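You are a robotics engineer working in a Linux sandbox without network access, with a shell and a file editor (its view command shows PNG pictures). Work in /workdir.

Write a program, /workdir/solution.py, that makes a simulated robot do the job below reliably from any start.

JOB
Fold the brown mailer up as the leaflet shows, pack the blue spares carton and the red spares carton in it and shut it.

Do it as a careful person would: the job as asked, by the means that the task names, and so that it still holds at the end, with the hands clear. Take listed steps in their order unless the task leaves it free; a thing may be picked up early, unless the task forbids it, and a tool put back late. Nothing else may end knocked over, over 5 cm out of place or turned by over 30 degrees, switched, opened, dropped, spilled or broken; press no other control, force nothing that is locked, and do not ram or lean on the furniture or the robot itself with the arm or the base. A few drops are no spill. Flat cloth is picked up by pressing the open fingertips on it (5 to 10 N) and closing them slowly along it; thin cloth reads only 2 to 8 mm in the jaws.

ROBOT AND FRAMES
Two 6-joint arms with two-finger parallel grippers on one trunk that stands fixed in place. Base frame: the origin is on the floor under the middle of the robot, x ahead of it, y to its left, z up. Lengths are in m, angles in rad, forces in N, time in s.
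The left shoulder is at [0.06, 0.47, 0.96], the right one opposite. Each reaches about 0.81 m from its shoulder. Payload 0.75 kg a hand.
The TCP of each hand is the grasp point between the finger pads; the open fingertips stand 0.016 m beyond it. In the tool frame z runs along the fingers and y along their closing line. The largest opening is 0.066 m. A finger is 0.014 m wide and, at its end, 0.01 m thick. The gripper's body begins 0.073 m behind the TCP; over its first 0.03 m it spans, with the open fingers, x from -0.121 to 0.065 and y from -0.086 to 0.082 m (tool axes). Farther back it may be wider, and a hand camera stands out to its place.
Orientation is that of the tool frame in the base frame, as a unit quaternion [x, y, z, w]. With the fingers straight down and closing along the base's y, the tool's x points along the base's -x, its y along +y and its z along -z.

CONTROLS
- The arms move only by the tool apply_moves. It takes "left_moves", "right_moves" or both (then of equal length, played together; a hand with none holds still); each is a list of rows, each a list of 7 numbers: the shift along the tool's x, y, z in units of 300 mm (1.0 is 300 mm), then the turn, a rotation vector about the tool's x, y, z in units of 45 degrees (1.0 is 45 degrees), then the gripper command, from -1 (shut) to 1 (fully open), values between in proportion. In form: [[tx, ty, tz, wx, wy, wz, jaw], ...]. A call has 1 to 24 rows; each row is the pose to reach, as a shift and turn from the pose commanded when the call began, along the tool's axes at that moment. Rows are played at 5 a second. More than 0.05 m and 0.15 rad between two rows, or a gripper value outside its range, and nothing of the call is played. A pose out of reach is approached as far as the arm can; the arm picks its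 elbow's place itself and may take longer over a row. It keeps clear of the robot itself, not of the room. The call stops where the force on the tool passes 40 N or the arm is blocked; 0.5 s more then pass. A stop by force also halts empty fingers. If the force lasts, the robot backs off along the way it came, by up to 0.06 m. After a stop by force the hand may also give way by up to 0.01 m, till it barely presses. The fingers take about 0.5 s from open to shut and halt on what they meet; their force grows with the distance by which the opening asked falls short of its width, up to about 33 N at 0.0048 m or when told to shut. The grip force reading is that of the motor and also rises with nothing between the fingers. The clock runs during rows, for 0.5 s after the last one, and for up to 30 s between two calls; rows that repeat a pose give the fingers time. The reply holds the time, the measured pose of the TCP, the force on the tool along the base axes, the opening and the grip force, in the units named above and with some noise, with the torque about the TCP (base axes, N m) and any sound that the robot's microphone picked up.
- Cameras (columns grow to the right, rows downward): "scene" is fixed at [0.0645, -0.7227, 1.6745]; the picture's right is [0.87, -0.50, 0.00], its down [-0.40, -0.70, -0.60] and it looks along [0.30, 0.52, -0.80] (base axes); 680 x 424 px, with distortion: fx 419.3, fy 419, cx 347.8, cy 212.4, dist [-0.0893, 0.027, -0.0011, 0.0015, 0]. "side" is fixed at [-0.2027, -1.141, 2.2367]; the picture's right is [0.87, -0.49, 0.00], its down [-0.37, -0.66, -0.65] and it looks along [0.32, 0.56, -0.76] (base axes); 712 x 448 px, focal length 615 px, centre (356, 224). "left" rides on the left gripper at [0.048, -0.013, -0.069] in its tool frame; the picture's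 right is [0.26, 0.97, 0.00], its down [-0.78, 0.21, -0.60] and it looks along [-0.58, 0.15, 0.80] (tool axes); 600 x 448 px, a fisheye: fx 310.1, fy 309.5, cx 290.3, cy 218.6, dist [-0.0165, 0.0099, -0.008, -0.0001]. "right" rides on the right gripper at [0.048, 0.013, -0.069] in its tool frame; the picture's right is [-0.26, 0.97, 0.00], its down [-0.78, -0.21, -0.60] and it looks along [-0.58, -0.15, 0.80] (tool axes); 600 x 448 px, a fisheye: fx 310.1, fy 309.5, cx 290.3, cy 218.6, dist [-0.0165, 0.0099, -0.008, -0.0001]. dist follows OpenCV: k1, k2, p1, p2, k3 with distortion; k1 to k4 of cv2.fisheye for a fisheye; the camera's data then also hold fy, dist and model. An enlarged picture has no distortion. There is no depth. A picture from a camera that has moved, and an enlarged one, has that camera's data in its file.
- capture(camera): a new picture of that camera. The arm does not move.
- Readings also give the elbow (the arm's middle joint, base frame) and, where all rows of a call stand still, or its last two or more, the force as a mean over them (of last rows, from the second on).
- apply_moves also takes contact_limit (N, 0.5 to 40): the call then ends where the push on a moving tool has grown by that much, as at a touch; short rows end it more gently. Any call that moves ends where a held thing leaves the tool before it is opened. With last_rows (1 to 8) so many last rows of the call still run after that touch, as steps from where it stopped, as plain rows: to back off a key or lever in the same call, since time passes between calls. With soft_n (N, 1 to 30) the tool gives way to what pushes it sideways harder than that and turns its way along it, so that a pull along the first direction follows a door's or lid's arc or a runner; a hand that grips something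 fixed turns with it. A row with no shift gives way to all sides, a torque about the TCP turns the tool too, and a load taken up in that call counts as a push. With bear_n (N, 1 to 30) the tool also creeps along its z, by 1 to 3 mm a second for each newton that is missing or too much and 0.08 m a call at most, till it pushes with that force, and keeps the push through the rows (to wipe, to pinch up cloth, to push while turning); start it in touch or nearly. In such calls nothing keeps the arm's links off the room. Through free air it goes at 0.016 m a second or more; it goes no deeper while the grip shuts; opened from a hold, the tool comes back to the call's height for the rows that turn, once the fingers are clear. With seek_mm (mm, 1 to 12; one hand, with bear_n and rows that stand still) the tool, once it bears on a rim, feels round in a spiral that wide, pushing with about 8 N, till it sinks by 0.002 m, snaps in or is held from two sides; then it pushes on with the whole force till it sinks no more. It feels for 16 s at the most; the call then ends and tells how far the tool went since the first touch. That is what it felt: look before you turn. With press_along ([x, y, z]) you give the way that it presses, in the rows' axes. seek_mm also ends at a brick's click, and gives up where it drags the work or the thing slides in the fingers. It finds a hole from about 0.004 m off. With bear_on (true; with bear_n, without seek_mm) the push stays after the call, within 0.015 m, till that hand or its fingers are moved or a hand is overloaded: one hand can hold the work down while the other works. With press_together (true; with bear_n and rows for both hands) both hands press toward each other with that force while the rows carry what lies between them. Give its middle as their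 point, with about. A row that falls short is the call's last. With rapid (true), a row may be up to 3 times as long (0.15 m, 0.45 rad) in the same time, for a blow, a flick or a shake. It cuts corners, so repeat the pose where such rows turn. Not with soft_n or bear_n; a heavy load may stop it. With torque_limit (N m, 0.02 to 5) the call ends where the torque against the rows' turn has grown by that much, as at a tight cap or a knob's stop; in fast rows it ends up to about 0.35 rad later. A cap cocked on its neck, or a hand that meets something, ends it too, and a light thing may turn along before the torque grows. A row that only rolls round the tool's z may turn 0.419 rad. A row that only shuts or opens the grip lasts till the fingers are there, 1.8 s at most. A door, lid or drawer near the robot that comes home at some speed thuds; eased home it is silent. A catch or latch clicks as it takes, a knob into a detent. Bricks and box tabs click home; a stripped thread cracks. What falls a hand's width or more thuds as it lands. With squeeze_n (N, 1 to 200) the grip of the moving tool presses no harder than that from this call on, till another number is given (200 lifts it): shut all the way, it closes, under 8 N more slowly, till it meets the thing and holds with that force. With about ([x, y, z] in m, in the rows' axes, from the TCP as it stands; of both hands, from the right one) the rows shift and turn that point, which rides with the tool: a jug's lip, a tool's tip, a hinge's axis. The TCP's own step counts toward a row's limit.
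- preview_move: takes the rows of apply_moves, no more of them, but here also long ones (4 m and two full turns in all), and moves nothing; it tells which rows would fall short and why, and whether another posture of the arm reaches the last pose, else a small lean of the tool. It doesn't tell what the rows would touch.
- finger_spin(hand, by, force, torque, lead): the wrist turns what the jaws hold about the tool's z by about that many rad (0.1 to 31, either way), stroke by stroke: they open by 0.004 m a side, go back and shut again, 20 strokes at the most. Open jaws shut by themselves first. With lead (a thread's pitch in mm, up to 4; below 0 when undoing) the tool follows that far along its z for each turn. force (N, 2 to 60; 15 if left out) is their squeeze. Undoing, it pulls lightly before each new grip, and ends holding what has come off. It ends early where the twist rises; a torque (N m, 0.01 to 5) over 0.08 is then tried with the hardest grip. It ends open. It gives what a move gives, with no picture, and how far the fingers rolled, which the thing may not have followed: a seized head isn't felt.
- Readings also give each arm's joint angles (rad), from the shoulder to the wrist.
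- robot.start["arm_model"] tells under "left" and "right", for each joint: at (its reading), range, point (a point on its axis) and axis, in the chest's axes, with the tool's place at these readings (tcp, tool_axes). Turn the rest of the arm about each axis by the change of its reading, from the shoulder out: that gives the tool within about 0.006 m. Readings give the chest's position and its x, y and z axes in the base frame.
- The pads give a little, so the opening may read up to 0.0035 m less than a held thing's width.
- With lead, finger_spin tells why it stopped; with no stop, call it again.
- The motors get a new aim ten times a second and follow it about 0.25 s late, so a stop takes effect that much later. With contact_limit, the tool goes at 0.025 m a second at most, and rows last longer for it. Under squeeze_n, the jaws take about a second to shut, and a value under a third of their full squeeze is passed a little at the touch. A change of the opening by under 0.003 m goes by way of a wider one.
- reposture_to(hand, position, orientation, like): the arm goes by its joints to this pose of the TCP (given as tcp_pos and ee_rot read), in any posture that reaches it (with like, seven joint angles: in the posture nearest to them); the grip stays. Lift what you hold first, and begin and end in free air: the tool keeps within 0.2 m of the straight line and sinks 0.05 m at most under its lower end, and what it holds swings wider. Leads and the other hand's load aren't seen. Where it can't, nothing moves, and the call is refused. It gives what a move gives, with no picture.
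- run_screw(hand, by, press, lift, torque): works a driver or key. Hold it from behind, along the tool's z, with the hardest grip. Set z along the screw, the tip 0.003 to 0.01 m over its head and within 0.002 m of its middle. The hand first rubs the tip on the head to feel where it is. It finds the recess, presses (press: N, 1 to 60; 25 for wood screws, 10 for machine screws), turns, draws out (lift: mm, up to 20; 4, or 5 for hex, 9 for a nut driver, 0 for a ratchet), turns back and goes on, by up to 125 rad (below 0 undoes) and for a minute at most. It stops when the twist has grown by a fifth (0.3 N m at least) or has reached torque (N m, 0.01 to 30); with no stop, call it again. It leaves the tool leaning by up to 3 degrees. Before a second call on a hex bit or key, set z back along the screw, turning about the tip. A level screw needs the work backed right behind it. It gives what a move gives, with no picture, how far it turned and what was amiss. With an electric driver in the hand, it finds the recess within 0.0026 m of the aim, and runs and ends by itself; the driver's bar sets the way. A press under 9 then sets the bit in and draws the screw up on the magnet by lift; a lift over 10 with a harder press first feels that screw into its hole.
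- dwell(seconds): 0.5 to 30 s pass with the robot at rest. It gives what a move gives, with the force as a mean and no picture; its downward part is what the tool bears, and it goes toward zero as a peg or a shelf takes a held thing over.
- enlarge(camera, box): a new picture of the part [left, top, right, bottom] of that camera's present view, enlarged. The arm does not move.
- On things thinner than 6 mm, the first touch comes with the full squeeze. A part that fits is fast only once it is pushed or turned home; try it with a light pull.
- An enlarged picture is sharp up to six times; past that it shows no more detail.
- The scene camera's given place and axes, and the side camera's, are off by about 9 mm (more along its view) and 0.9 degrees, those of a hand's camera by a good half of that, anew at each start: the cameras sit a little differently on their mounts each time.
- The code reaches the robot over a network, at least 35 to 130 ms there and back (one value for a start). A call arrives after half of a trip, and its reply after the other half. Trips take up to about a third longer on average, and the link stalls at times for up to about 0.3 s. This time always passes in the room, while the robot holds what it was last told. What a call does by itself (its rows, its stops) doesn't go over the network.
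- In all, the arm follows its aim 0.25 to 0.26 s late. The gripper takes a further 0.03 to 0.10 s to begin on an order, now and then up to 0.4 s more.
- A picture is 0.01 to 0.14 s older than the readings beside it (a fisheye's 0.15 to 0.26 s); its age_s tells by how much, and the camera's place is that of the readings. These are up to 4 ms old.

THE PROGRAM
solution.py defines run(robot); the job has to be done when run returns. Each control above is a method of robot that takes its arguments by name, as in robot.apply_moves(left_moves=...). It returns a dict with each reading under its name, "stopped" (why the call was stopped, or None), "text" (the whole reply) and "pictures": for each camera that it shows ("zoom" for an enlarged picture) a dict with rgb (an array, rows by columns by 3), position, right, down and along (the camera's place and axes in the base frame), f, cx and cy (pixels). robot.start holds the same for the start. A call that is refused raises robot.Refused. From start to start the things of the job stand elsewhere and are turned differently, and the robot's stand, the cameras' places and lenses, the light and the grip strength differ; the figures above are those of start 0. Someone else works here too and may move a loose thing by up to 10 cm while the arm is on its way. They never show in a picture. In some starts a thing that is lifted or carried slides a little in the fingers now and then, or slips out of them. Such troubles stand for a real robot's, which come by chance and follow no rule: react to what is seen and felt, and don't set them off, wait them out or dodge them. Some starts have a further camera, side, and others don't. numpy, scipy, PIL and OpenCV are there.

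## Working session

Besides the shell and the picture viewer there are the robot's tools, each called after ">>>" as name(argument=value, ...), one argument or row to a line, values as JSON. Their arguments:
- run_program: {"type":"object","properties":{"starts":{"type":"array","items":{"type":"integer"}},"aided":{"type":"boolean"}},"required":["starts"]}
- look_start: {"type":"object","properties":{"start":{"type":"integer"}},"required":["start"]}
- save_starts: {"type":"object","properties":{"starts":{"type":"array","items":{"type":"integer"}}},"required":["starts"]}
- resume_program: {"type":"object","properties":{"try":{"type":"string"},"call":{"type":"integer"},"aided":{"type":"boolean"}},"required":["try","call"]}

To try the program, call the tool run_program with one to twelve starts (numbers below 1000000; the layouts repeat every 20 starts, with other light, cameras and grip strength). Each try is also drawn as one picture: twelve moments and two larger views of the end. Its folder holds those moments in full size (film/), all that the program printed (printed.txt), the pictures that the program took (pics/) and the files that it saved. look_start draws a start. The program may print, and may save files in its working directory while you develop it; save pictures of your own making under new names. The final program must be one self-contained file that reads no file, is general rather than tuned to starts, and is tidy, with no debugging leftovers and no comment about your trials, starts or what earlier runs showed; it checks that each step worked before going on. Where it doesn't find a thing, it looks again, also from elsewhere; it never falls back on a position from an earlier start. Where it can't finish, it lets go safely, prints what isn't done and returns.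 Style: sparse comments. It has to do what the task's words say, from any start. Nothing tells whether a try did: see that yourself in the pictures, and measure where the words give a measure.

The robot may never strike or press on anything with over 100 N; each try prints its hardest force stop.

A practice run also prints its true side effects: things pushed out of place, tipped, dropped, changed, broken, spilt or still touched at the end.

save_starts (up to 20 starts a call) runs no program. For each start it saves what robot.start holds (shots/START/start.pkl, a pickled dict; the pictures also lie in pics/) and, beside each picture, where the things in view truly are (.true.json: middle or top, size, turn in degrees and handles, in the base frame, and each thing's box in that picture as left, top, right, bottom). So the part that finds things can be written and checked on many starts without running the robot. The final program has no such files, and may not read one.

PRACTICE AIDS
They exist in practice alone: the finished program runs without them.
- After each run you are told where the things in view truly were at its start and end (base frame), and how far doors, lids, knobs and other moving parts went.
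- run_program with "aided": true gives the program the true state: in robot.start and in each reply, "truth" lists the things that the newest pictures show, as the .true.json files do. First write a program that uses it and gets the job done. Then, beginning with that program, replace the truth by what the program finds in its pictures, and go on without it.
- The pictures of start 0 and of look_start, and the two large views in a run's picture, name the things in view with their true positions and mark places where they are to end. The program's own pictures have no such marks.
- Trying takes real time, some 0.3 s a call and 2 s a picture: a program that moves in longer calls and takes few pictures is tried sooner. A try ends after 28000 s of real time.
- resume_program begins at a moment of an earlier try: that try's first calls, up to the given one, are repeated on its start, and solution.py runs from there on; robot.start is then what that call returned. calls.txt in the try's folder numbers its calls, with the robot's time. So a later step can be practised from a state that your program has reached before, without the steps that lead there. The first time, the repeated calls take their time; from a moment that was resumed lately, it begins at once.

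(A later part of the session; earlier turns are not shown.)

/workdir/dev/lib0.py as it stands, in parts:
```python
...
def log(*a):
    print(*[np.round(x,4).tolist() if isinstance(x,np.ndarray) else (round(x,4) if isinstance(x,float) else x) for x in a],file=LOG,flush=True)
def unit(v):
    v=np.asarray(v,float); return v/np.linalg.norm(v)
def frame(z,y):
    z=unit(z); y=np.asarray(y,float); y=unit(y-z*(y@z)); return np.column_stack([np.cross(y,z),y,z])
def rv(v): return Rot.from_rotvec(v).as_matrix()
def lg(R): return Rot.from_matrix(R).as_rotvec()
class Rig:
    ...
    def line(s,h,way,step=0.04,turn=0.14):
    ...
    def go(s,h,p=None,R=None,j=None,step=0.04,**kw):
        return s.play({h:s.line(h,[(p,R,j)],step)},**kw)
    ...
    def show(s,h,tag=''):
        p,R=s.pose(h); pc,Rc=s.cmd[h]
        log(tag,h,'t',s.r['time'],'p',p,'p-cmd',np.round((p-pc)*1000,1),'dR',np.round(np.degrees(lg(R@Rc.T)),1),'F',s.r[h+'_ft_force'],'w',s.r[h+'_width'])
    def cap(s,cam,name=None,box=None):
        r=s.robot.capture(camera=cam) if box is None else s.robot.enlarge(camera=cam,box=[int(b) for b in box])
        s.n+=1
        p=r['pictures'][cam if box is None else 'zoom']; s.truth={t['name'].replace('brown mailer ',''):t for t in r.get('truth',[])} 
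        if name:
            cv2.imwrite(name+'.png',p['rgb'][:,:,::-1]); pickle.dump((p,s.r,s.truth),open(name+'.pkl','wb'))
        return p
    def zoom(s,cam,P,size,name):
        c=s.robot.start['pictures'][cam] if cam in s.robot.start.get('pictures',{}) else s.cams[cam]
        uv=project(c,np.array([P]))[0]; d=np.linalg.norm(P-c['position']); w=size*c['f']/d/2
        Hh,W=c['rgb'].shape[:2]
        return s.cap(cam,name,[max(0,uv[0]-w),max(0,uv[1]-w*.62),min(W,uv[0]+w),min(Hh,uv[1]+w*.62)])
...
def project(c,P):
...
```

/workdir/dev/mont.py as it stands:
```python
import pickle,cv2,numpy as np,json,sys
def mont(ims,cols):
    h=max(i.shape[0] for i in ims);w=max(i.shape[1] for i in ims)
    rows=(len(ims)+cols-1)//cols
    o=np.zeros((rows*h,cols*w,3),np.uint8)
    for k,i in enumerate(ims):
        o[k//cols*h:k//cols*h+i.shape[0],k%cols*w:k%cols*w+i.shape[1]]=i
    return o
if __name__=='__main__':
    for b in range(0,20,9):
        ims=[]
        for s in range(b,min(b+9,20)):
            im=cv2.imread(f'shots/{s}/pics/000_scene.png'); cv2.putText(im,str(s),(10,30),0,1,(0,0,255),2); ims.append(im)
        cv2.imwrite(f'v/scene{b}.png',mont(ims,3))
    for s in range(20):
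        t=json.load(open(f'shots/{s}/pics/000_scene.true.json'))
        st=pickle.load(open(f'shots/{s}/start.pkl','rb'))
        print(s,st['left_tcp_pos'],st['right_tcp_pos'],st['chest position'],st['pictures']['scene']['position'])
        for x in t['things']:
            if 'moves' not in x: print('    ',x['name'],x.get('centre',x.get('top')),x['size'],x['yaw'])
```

View /workdir/v/m.png

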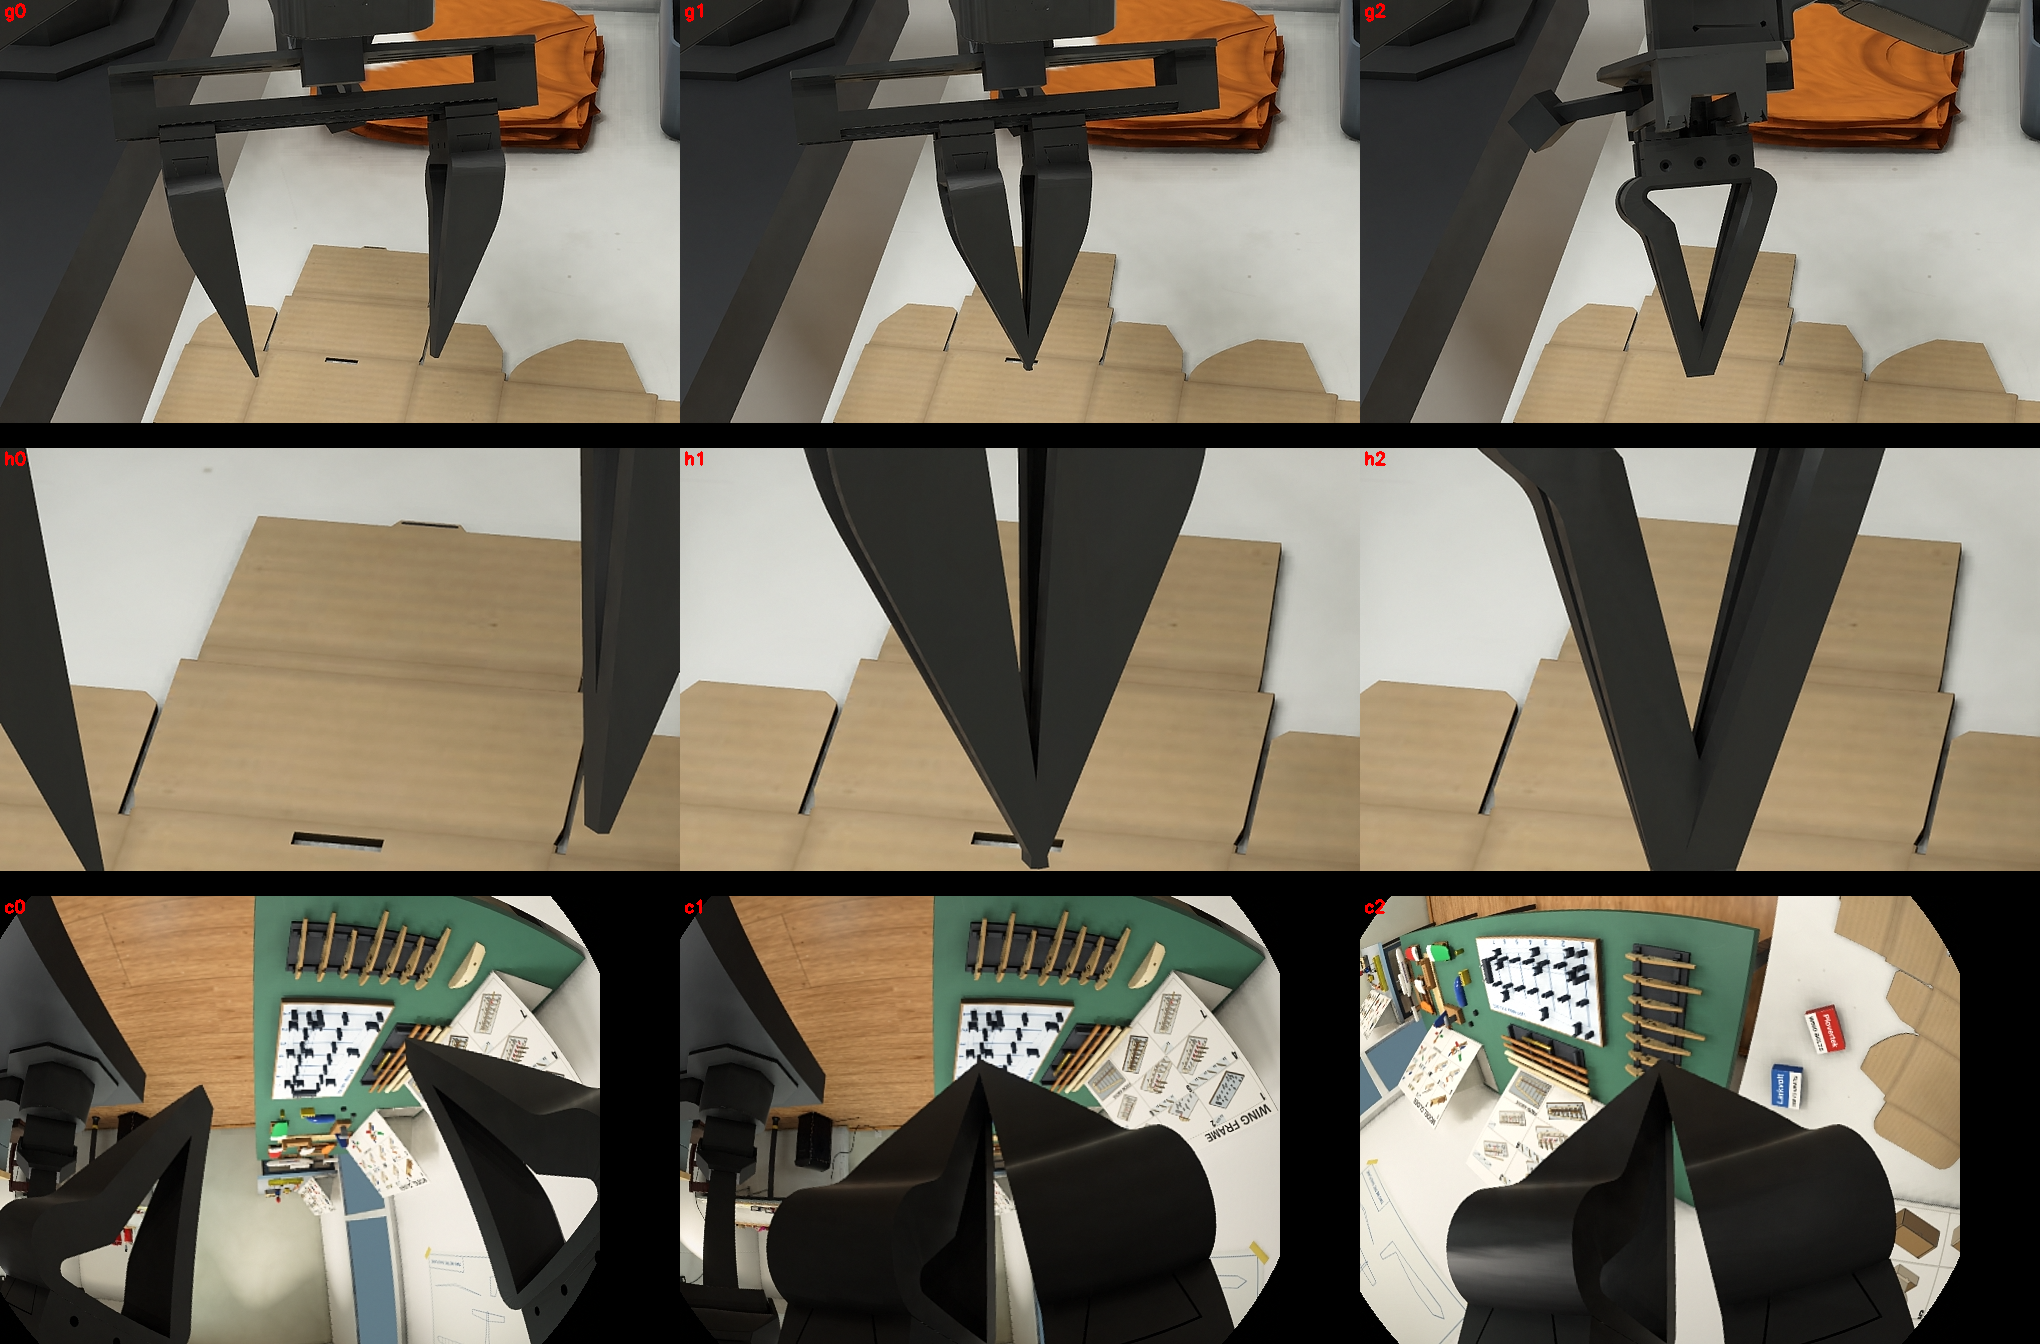

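```bash
cd /workdir; cat > dev/rect.py <<'E'
import json,cv2,numpy as np,os
os.chdir('/workdir/v'); exec(open('../dev/lib0.py').read())
c=json.load(open('../runs/002_start5/pics/010_zoom.json')); im=cv2.imread('../runs/002_start5/pics/010_zoom.png')
c={k:np.array(v) if isinstance(v,list) else v for k,v in c.items()}
a=np.radians(-2.2); u=np.array([np.cos(a),np.sin(a),0]); v=np.array([-np.sin(a),np.cos(a),0]); o=np.array([.338,.092,.743])
S=3
U,V=np.meshgrid(np.arange(-130*S,290*S)/S,np.arange(240*S,-240*S,-1)/S)
uv=project(c,o+U.reshape(-1,1)*u/1000+V.reshape(-1,1)*v/1000).astype(np.float32)
r=cv2.remap(im,uv[:,0].reshape(U.shape),uv[:,1].reshape(U.shape),cv2.INTER_CUBIC)
cv2.imwrite('rect0.png',r)
for x in range(-120,290,20):
    cv2.line(r,((x+130)*S,0),((x+130)*S,480*S),(255,0,0),1); cv2.putText(r,str(x),((x+130)*S,12),0,.45,(0,0,255),1)
for y in range(-240,240,20):
    cv2.line(r,(0,(240-y)*S),(420*S,(240-y)*S),(255,0,0),1); cv2.putText(r,str(y),(0,(240-y)*S),0,.45,(0,0,255),1)
cv2.imwrite('rect.png',r)
E
python3 dev/rect.py
```

```text
(no output)
```

View /workdir/v/rect.png

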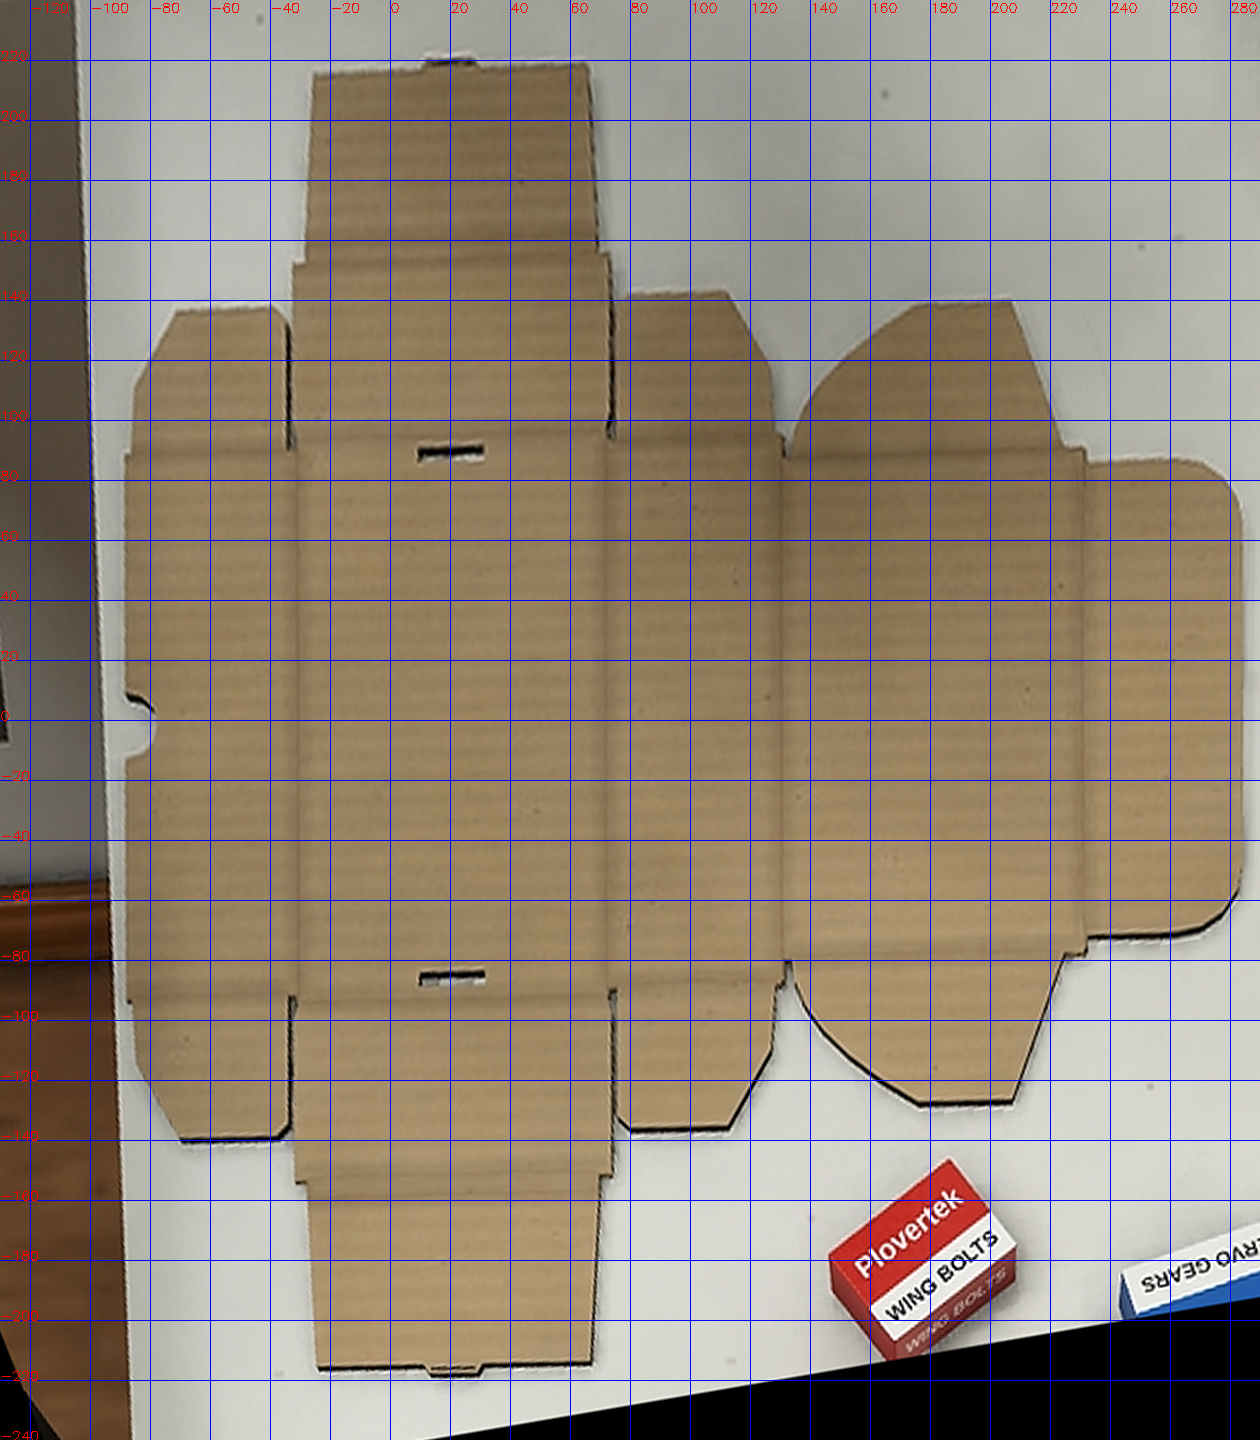

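```bash
cd /workdir; cat > dev/lib1.py <<'E'
from scipy.optimize import least_squares
from scipy.ndimage import map_coordinates
HALF=[(-98.5,0),(-99.9,5.2),(-103.7,9.1),(-109,10.5),(-109,91.3),(-106.5,91.3),(-106,112),(-91,138),(-59.5,138),(-55,133.5),(-53,133.5),(-53,152),(-48.5,152),(-45.5,215),(-9.5,215),(-7.5,218.5),(7.5,218.5),(9.5,215),(45.5,215),(48.5,152),(53,152),(53,133.5),(55,133.5),(59.5,138),(91,138),(106,112),(106.5,91.3),(109.6,91.3),(109.6,83.5),(113,83.5),(116,97),(123.5,108.5),(137,121),(155,132),(186,132),(202.5,83.5),(209.4,83.5),(209.4,78.5),(240,78.5),(248,77),(255,72.5),(259.5,66),(261,58),(261,0)]
def outline():
    h=np.array(HALF,float); return np.vstack([h,h[-2:0:-1]*[1,-1]])/1000
def samples(poly,step=0.004,margin=0.0015):
    P=[];N=[];I=[]
    for i,(a,b) in enumerate(zip(poly,np.roll(poly,-1,0))):
        L=np.linalg.norm(b-a)
        if L<0.005: continue
        t=(b-a)/L
        for s in np.linspace(margin,L-margin,max(1,int(L/step))+1):
            P.append(a+t*s);N.append([-t[1],t[0]]);I.append(i)
    return np.array(P),np.array(N),np.array(I)
def brownness(rgb):
    f=rgb.astype(np.float32); return f[...,0]-f[...,2]
def moved(c,x):
    R=rv(x[3:6]); d=dict(c); d['position']=c['position']+x[:3]
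    for k in('right','down','along'): d[k]=R@c[k]
    return d
def find_edges(img,c,P,N,reach):
    a=project(c,P); n=project(c,P+N*0.0005)-a; t=project(c,P+np.cross(N,[0,0,1])*0.0005)-a
    t/=np.linalg.norm(t,axis=1,keepdims=True); m=np.column_stack([-t[:,1],t[:,0]]); m*=np.sign((m*n).sum(1))[:,None]
    s=np.arange(-reach-2,reach+2.01,0.5)
    prof=0
    for o in(-1,0,1):
        q=a[:,None]+m[:,None]*s[None,:,None]+t[:,None]*o
        prof=prof+map_coordinates(img,[q[...,1],q[...,0]],order=1,cval=np.nan)/3
    gr=prof[:,:-4]-prof[:,4:]; ok=np.isfinite(gr).all(1); gr=np.nan_to_num(gr)
    k=np.clip(gr.argmax(1),1,gr.shape[1]-2); i=np.arange(len(k)); l,mm,r=gr[i,k-1],gr[i,k],gr[i,k+1]
    off=s[k+2]+0.5*np.clip(0.5*(l-r)/np.minimum(l-2*mm+r,-1e-6),-1,1)
    return a+m*off[:,None],m,mm*ok
def blank3(pose,P,N,z=0.743):
    x,y,a=pose; R=np.array([[np.cos(a),-np.sin(a)],[np.sin(a),np.cos(a)]])
    return np.column_stack([P@R.T+[x,y],np.full(len(P),z)]),np.column_stack([N@R.T,np.zeros(len(P))])
def fit_cam(c,pose,x0=None,reaches=(30,20,12,6,3,3),sig=(0.02,0.1)):
    P,N,I=samples(outline()); P,N=blank3(pose,P,N); img=cv2.GaussianBlur(brownness(c['rgb']),(0,0),0.7)
    x=np.zeros(6) if x0 is None else x0
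    for reach in reaches:
        q,m,w=find_edges(img,moved(c,x),P,N,reach); ok=w>0.4*np.percentile(w,85)
        f=lambda x:np.r_[((project(moved(c,x),P[ok])-q[ok])*m[ok]).sum(1),x[:3]/sig[0],x[3:]/sig[1]]
        x=least_squares(f,x,loss='cauchy',f_scale=max(0.5,reach/6),x_scale=[.01]*3+[.03]*3).x
    res=((project(moved(c,x),P)-q)*m).sum(1)
    scale=((project(moved(c,x),P+N*0.001)-project(moved(c,x),P))*m).sum(1)
    return x,res,ok,scale,I
E
cat > dev/t1.py <<'E'
import os; os.chdir('/workdir/v'); exec(open('../dev/lib0.py').read()); exec(open('../dev/lib1.py').read())
c=json.load(open('../runs/002_start5/pics/010_zoom.json')); im=cv2.imread('../runs/002_start5/pics/010_zoom.png')
c={k:np.array(v) if isinstance(v,list) else v for k,v in c.items()}; c['rgb']=im[:,:,::-1]
pose=(.338,.092,np.radians(-2.2))
x,res,ok,sc,I=fit_cam(c,pose,np.array([-.02,0,0,0,0,0]),reaches=(12,6,3,3))
print(x,np.median(abs(res[ok])),ok.mean())
c2=moved(c,x); S=4
a=pose[2]; u=np.array([np.cos(a),np.sin(a),0]); v=np.array([-np.sin(a),np.cos(a),0]); o=np.array([.338,.092,.743])
U,V=np.meshgrid(np.arange(-120*S,270*S)/S,np.arange(20*S,-230*S,-1)/S)
uv=project(c2,o+U.reshape(-1,1)*u/1000+V.reshape(-1,1)*v/1000).astype(np.float32)
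r=cv2.remap(im,uv[:,0].reshape(U.shape),uv[:,1].reshape(U.shape),cv2.INTER_CUBIC)
for p in outline()*1000: cv2.circle(r,(int((p[0]+120)*S),int((20-p[1])*S)),2,(0,0,255),-1)
for uu in(-51.5,51.5,109.6,209.4): cv2.line(r,(int((uu+120)*S),100),(int((uu+120)*S),160),(255,0,0),1)
for vv,uu in((93.3,20),(151.1,0),(158,0),(90,70),(82,150)): cv2.line(r,(int((uu+120)*S),int((20+vv)*S)),(int((uu+135)*S),int((20+vv)*S)),(255,0,0),1)
cv2.imwrite('rect.png',r)
E
python3 dev/t1.py
```

```text
[-0.00841297  0.00050162 -0.01066622  0.004393    0.02339203 -0.00349937] 0.24282717621279007 0.995475113122172
```

View /workdir/v/rect.png

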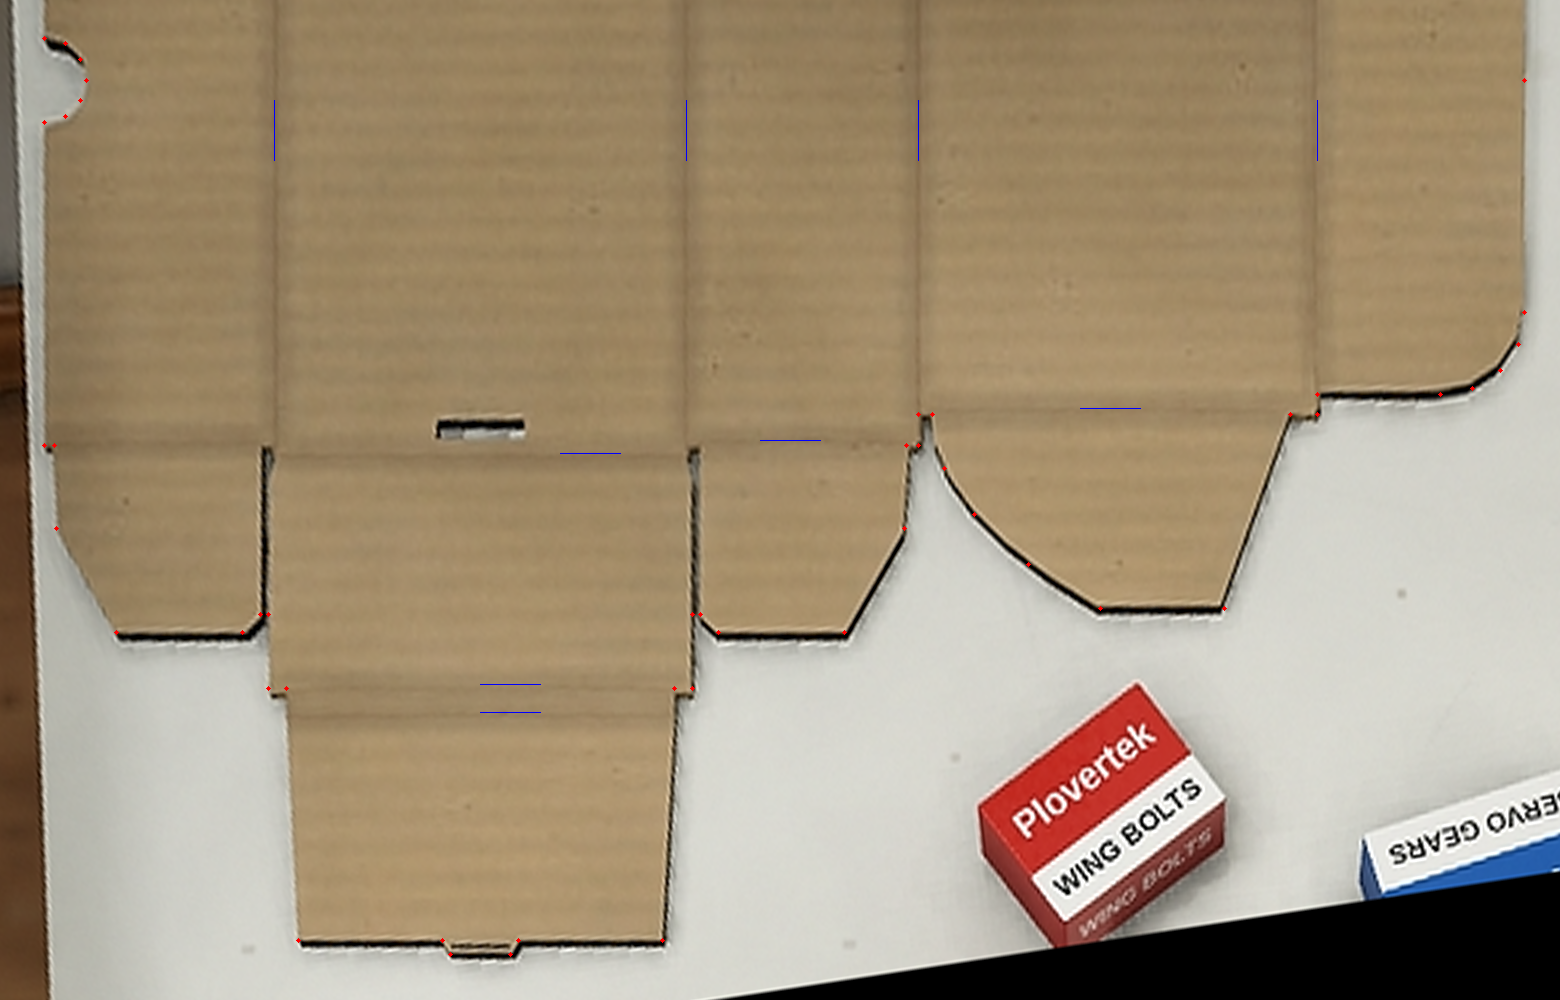

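```bash
cd /workdir; sed -i 's|h=np.array(HALF,float); return|h=np.array(HALF,float)*[1,0.996]; return|' dev/lib1.py
cat >> dev/lib0.py <<'E'
class Kin:
    def __init__(s,start,h):
        m=start['arm_model'][h]; i=[0,1,3,4,5,6]; s.i=i
        s.at=np.array(m['at'])[i]; s.rng=np.array(m['range'])[i]; s.pt=np.array(m['point'])[i]+[0,0,0.96]; s.ax=np.array([unit(m['axis'][k]) for k in i])
        s.tcp=np.array(m['tcp'])+[0,0,0.96]; s.R=Rot.from_matrix(np.array(m['tool_axes']).T).as_matrix()
    def fk(s,q,full=False):
        R=np.eye(3); t=np.zeros(3); pts=[];axs=[]
        for k in range(6):
            pts.append(R@s.pt[k]+t); axs.append(R@s.ax[k])
            Q=cv2.Rodrigues(s.ax[k]*(q[k]-s.at[k]))[0]; t=t+R@(s.pt[k]-Q@s.pt[k]); R=R@Q
        p=R@s.tcp+t
        if full:
            J=np.array([np.r_[np.cross(a,p-o),a] for a,o in zip(axs,pts)]).T
            return p,R@s.R,J,np.array(pts)
        return p,R@s.R
    def ik(s,p,R,q):
        q=np.array(q,float)
        for it in range(60):
            pp,RR,J,_=s.fk(q,True); e=np.r_[p-pp,0.3*lg(R@RR.T)]; J[3:]*=0.3
            if np.linalg.norm(e)<1e-5: break
            d=J.T@np.linalg.solve(J@J.T+1e-5*np.eye(6),e); d*=min(1,0.3/np.abs(d).max()); q=np.clip(q+d,s.rng[:,0],s.rng[:,1])
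        return q,np.linalg.norm(e)
SH={'left':np.array([.06,.47,.96]),'right':np.array([.06,-.47,.96])}
def tilted(h,p,tilt,roll=0,az=None):
    d=np.array(p)-SH[h]; az=np.arctan2(d[1],d[0]) if az is None else np.radians(az); t=np.radians(tilt)
    z=np.array([np.cos(az)*np.sin(t),np.sin(az)*np.sin(t),-np.cos(t)]); y=np.array([-np.sin(az),np.cos(az),0])
    return frame(z,y)@rv([0,0,np.radians(roll)])
def joints(r,h): return np.array(r[h+'_joint angles'])[[0,1,3,4,5,6]]
E
cat > dev/e2.py <<'E'
def run(robot):
    g=Rig(robot); K={h:Kin(robot.start,h) for h in H}
    park={'left':np.array([.35,.35,1.0]),'right':np.array([.35,-.3,1.0])}
    for h in H: g.go(h,park[h],tilted(h,park[h],0))
    g.zoom('scene',np.array([.38,.03,.74]),0.6,'s')
    n=0
    for h,sg in(('right',-1),('left',1)):
        for (p,t,r) in [((.33,.12,.95),0,0),((.33,.12,.85),0,0),((.33,.12,.80),0,0),((.33,.06,.80),30,0),((.33,.0,.80),30,0),((.33,.06,.80),30,60),((.33,.06,.80),30,-60),((.33,.06,.82),50,0),((.40,.06,.85),30,0),((.28,.06,.85),20,0)]:
            p=np.array(p)*[1,sg,1]+[0,0.03,0]; R=tilted(h,p,t,r)
            g.go(h,p,R); robot.dwell(seconds=0.5); 
            q,e=K[h].ik(p,R,joints(g.r,h))
            g.show(h); log('   dq',np.degrees(joints(g.r,h)-q).round(2),'q',np.degrees(q).round(0),'fk err',((K[h].fk(joints(g.r,h))[0]-g.pose(h)[0])*1000).round(1))
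            g.cap(h,'c%02d'%n); n+=1
        g.go(h,park[h],tilted(h,park[h],0))
E
cat dev/lib0.py dev/lib1.py dev/e2.py > solution.py
```

```text
(no output)
```

>>> run_program(
  starts=[13],
  aided=true,
)

```text
start 13: the program ran to its end; ended at 68 s after 65 calls; force stops 0; side effects: none; picture: runs/005_start13/film.png
truly, at the start (base frame, m): brown mailer middle [0.317, 0.032, 0.741], turned -78.0 degrees; blue spares carton middle [0.61, -0.041, 0.748], turned 20.0 degrees; brown mailer inside top [0.32, 0.033, 0.743], turned -78.0 degrees; red spares carton middle [0.58, -0.141, 0.748], turned -134.0 degrees; brown mailer back wall middle [0.395, 0.049, 0.741], turned to -0.0 degrees (shut 90.0, open 0.0); brown mailer left back ear middle [0.37, 0.158, 0.741], turned to 0.0 degrees (shut 90.0, open 0.0); brown mailer left outer wall middle [0.291, 0.152, 0.741], turned to -0.0 degrees (shut 90.0, open 0.0); brown mailer left wall top middle [0.284, 0.183, 0.741], turned to -0.0 degrees (shut 90.0, open 0.0); brown mailer front wall middle [0.238, 0.015, 0.741], turned to 0.0 degrees (shut 90.0, open 0.0); brown mailer left front ear middle [0.216, 0.125, 0.741], turned to -0.0 degrees (shut 90.0, open 0.0); brown mailer left lid wing middle [0.451, 0.166, 0.741], turned to 0.0 degrees (shut 90.0, open 0.0); brown mailer lid middle [0.472, 0.065, 0.741], turned to -0.0 degrees (shut 90.0, open 0.0); brown mailer left inner wall middle [0.278, 0.214, 0.741], turned to -0.0 degrees (shut 90.0, open 0.0); brown mailer right back ear middle [0.417, -0.062, 0.741], turned to 0.0 degrees (shut 90.0, open 0.0); brown mailer right outer wall middle [0.342, -0.088, 0.741], turned to -0.0 degrees (shut 90.0, open 0.0); brown mailer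 right lid wing middle [0.494, -0.036, 0.741], turned to 0.0 degrees (shut 90.0, open 0.0)
truly, at the end (base frame, m): brown mailer middle [0.317, 0.032, 0.741], turned -78.0 degrees; blue spares carton middle [0.61, -0.041, 0.748], turned 20.0 degrees; brown mailer inside top [0.32, 0.033, 0.743], turned -78.0 degrees; red spares carton middle [0.58, -0.141, 0.748], turned -134.0 degrees; brown mailer right front ear middle [0.263, -0.095, 0.741], turned to -0.0 degrees (shut 90.0, open 0.0); brown mailer right outer wall middle [0.342, -0.088, 0.741], turned to -0.0 degrees (shut 90.0, open 0.0); brown mailer right wall top middle [0.349, -0.12, 0.741], turned to -0.0 degrees (shut 90.0, open 0.0); brown mailer right inner wall middle [0.355, -0.15, 0.741], turned to -0.0 degrees (shut 90.0, open 0.0); brown mailer front wall middle [0.238, 0.015, 0.741], turned to 0.0 degrees (shut 90.0, open 0.0); brown mailer right back ear middle [0.417, -0.062, 0.741], turned to 0.0 degrees (shut 90.0, open 0.0); brown mailer back wall middle [0.395, 0.049, 0.741], turned to -0.0 degrees (shut 90.0, open 0.0); brown mailer left inner wall middle [0.278, 0.214, 0.741], turned to -0.0 degrees (shut 90.0, open 0.0); brown mailer left wall top middle [0.284, 0.183, 0.741], turned to -0.0 degrees (shut 90.0, open 0.0); brown mailer left front ear middle [0.216, 0.125, 0.741], turned to -0.0 degrees (shut 90.0, open 0.0); brown mailer right lid wing middle [0.494, -0.036, 0.741], turned to 0.0 degrees (shut 90.0, open 0.0); brown mailer left outer wall middle [0.291, 0.152, 0.741], turned to -0.0 degrees (shut 90.0, open 0.0)
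truly, parts that move: brown mailer back wall turns from 90 (shut) to 0 (open) degrees: -0 at the start, -0 to -0 on the way, -0 at the end; brown mailer left back ear turns from 90 (shut) to 0 (open) degrees: 0 at the start, 0 to 0 on the way, 0 at the end; brown mailer left outer wall turns from 90 (shut) to 0 (open) degrees: -0 at the start, -0 to -0 on the way, -0 at the end; brown mailer left wall top turns from 90 (shut) to 0 (open) degrees: -0 at the start, -0 to -0 on the way, -0 at the end; brown mailer front wall turns from 90 (shut) to 0 (open) degrees: 0 at the start, 0 to 0 on the way, 0 at the end; brown mailer left front ear turns from 90 (shut) to 0 (open) degrees: -0 at the start, -0 to -0 on the way, -0 at the end; brown mailer left lid wing turns from 90 (shut) to 0 (open) degrees: 0 at the start, 0 to 0 on the way, 0 at the end; brown mailer lid turns from 90 (shut) to 0 (open) degrees: -0 at the start, -0 to -0 on the way, -0 at the end
```

```bash
cd /workdir; cat runs/005*/log.txt | paste - - | sed 's/ \+/ /g; s/F \[.*w 0.06[0-9]*//' | cut -c1-230; cat > dev/t2.py <<'E'
import os,glob; os.chdir('/workdir/v'); exec(open('../dev/lib0.py').read()); exec(open('../dev/lib1.py').read())
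from mont import mont
pose=(.3168,.0323,np.radians(12.1)); ims=[]
for f in sorted(glob.glob('../runs/005*/c??.pkl')):
    c,r,tr=pickle.load(open(f,'rb')); n=int(f[-6:-4]); h='right' if n<10 else 'left'
    x,res,ok,sc,I=fit_cam(c,pose,reaches=(40,30,30,20,20,12,6,3,3))
    p=np.array(r[h+'_tcp_pos']); R=Rot.from_quat(r[h+'_ee_rot']).as_matrix(); tip=p+R[:,2]*0.016
    tt=c['position']+x[:3]+rv(x[3:])@(tip-c['position'])
    print(n,'cam dp',(x[:3]*1000).round(1),'rot(tool)',np.degrees(R.T@x[3:]).round(1),'tip err',((tt-tip)*1000).round(1),'in tool',(R.T@(tt-tip)*1000).round(1),'res',np.median(abs(res[ok])).round(2),(abs(res[ok])<1).sum())
    im=c['rgb'][:,:,::-1].copy(); P,N,I=samples(outline()); P,N=blank3(pose,P,N)
    for q in project(moved(c,x),P): cv2.circle(im,(int(q[0]),int(q[1])),1,(0,0,255),-1)
    ims.append(cv2.resize(im,None,fx=.6,fy=.6,interpolation=cv2.INTER_AREA))
cv2.imwrite('m.png',mont(ims,5))
E
PYTHONPATH=dev python3 dev/t2.py
```

```text
 right t 5.4 p [0.327, -0.094, 0.9506] p-cmd [-3.0, -4.0, 0.6] dR [-0.2, 0.2, -0.3] 	 dq [0.0, -0.9, 1.24, -0.0, -0.19, 0.33] q [55.0, 23.0, 79.0, 0.0, 78.0, -0.0] fk err [0.2, 0.0, 0.3]
 right t 7.9 p [0.3303, -0.0886, 0.8574] p-cmd [0.3, 1.4, 7.4] dR [0.5, -0.2, 0.0] 	 dq [0.0, -0.81, -0.14, 0.11, 0.3, 0.05] q [55.0, 30.0, 88.0, 0.0, 62.0, -0.0] fk err [0.2, -0.1, -0.1]
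 right t 10.2 p [0.3317, -0.0865, 0.8076] p-cmd [1.7, 3.5, 7.6] dR [0.5, -0.2, 0.0] 	 dq [0.12, -0.55, -0.72, 0.11, 0.55, -0.07] q [55.0, 35.0, 90.0, 0.0, 55.0, -0.0] fk err [-0.3, 0.7, -0.0]
 right t 13.0 p [0.3328, -0.0322, 0.7927] p-cmd [2.8, -2.2, -7.3] dR [-1.0, 0.5, -0.2] 	 dq [-0.36, 1.08, -0.75, -0.13, 0.72, -0.12] q [58.0, 31.0, 104.0, 0.0, 15.0, -0.0] fk err [-0.0, 0.3, 0.4]
 right t 15.3 p [0.3323, 0.027, 0.7976] p-cmd [2.3, -3.0, -2.4] dR [-0.2, -0.1, -0.2] 	 dq [-0.32, 0.09, 0.29, -0.41, -0.25, 0.17] q [62.0, 38.0, 90.0, 0.0, 22.0, -0.0] fk err [0.3, 0.1, 0.3]
 right t 18.8 p [0.3278, -0.0284, 0.7925] p-cmd [-2.2, 1.6, -7.5] dR [-0.8, 0.0, 0.6] 	 dq [0.44, 1.2, -0.66, -1.15, 0.24, 0.9] q [58.0, 31.0, 104.0, 0.0, 15.0, 60.0] fk err [-0.2, 0.2, -0.1]
 right t 23.7 p [0.3291, -0.0306, 0.793] p-cmd [-0.9, -0.6, -7.0] dR [-0.7, 0.4, -0.3] 	 dq [0.14, 1.02, -0.34, -1.04, 0.22, 1.37] q [58.0, 31.0, 104.0, -0.0, 15.0, -60.0] fk err [-0.0, -0.3, -0.7]
 right t 27.8 p [0.3303, -0.0297, 0.8121] p-cmd [0.3, 0.3, -7.9] dR [-4.8, -2.0, 6.6] 	 dq [-1.04, 0.81, -1.9, -9.01, -4.02, 0.42] q [58.0, 28.0, 118.0, 175.0, 16.0, -175.0] fk err [-0.5, -0.0, -0.1]
 right t 30.6 p [0.3418, -0.0306, 0.8147] p-cmd [-58.2, -0.6, -35.3] dR [7.7, -9.7, 11.6] 	 dq [4.48, -2.01, 19.03, -31.59, 29.12, 23.62] q [52.0, 31.0, 92.0, 175.0, -27.0, -175.0] fk err [0.1, -0.1, 0.1]
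 right t 33.4 p [0.251, -0.0458, 0.8033] p-cmd [-29.0, -15.8, -46.7] dR [9.4, -11.0, 9.7] 	 dq [3.5, -0.29, 18.65, -31.88, 30.69, 23.4] q [63.0, 24.0, 101.0, 175.0, -35.0, -175.0] fk err [-0.2, 0.3, -0.1]
 left t 37.6 p [0.3287, 0.1534, 0.9503] p-cmd [-1.3, 3.4, 0.3] dR [-0.1, 0.3, 0.7] 	 dq [-0.22, -0.56, 0.8, 0.28, -0.08, 0.23] q [50.0, 14.0, 92.0, 0.0, 73.0, -0.0] fk err [-0.5, -0.2, -0.2]
 left t 40.1 p [0.3319, 0.1491, 0.8573] p-cmd [1.9, -0.9, 7.3] dR [-0.7, -0.2, 0.6] 	 dq [-0.22, -0.81, -0.22, 0.28, 0.44, 0.17] q [50.0, 22.0, 101.0, 0.0, 57.0, -0.0] fk err [-0.4, 0.3, -0.4]
 left t 42.4 p [0.3329, 0.1476, 0.8067] p-cmd [2.9, -2.4, 6.7] dR [-0.7, -0.2, 0.6] 	 dq [-0.22, -0.65, -0.47, 0.28, 0.35, 0.17] q [50.0, 28.0, 103.0, 0.0, 49.0, -0.0] fk err [0.2, 0.1, -0.1]
 left t 45.3 p [0.3316, 0.091, 0.7982] p-cmd [1.6, 1.0, -1.8] dR [0.4, -0.0, 0.3] 	 dq [-0.11, 0.26, -0.24, -1.91, 0.22, 1.85] q [55.0, 25.0, 117.0, 0.0, 9.0, -0.0] fk err [0.2, -0.1, 0.5]
 left t 47.6 p [0.3294, 0.0338, 0.8027] p-cmd [-0.6, 3.8, 2.7] dR [0.1, -0.0, 0.3] 	 dq [-0.08, -0.84, 0.78, -0.7, 0.18, 0.87] q [58.0, 31.0, 104.0, 0.0, 15.0, -0.0] fk err [-0.1, -0.1, 0.2]
 left t 51.4 p [0.3287, 0.0877, 0.7965] p-cmd [-1.3, -2.3, -3.5] dR [0.4, 0.4, 0.0] 	 dq [0.38, 0.67, -0.65, -0.65, 0.54, 0.99] q [55.0, 25.0, 117.0, -0.0, 9.0, -60.0] fk err [-0.3, -0.2, 0.4]
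 left t 56.6 p [0.3289, 0.0897, 0.7963] p-cmd [-1.1, -0.3, -3.7] dR [0.5, 0.3, -0.2] 	 dq [0.13, 0.61, -0.32, 0.18, 0.32, -0.19] q [55.0, 25.0, 117.0, 0.0, 9.0, 60.0] fk err [-0.1, -0.1, -0.2]
 left t 59.3 p [0.3327, 0.0893, 0.8031] p-cmd [2.7, -0.7, -16.9] dR [-4.8, 30.7, 33.6] 	 dq [0.8, 1.24, -9.42, 119.88, -18.66, -75.82] q [55.0, 23.0, 129.0, -175.0, 22.0, 175.0] fk err [0.3, 0.6, 0.1]
 left t 61.5 p [0.3326, 0.0891, 0.8034] p-cmd [-67.4, -0.9, -46.6] dR [-17.3, 13.4, 31.2] 	 dq [7.35, 0.31, 14.77, -57.13, -18.45, 100.96] q [48.0, 24.0, 105.0, 0.0, 21.0, -0.0] fk err [-0.2, -0.2, 0.1]
 left t 64.5 p [0.2322, 0.039, 0.8337] p-cmd [-47.8, -51.0, -16.3] dR [-16.7, 13.1, 31.4] 	 dq [7.86, 3.06, 2.94, 4.12, -16.1, 39.77] q [60.0, 16.0, 114.0, 0.0, 30.0, -0.0] fk err [0.0, 0.3, 0.4]Traceback (most recent call last):
  File "/workdir/dev/t2.py", line 1, in <module>
    import os,glob; os.chdir('/workdir/v'); exec(open('../dev/lib0.py').read()); exec(open('../dev/lib1.py').read())
                                            ~~~~^^^^^^^^^^^^^^^^^^^^^^^^^^^^^^^
  File "<string>", line 1, in <module>
ModuleNotFoundError: No module named 'cv2'
```

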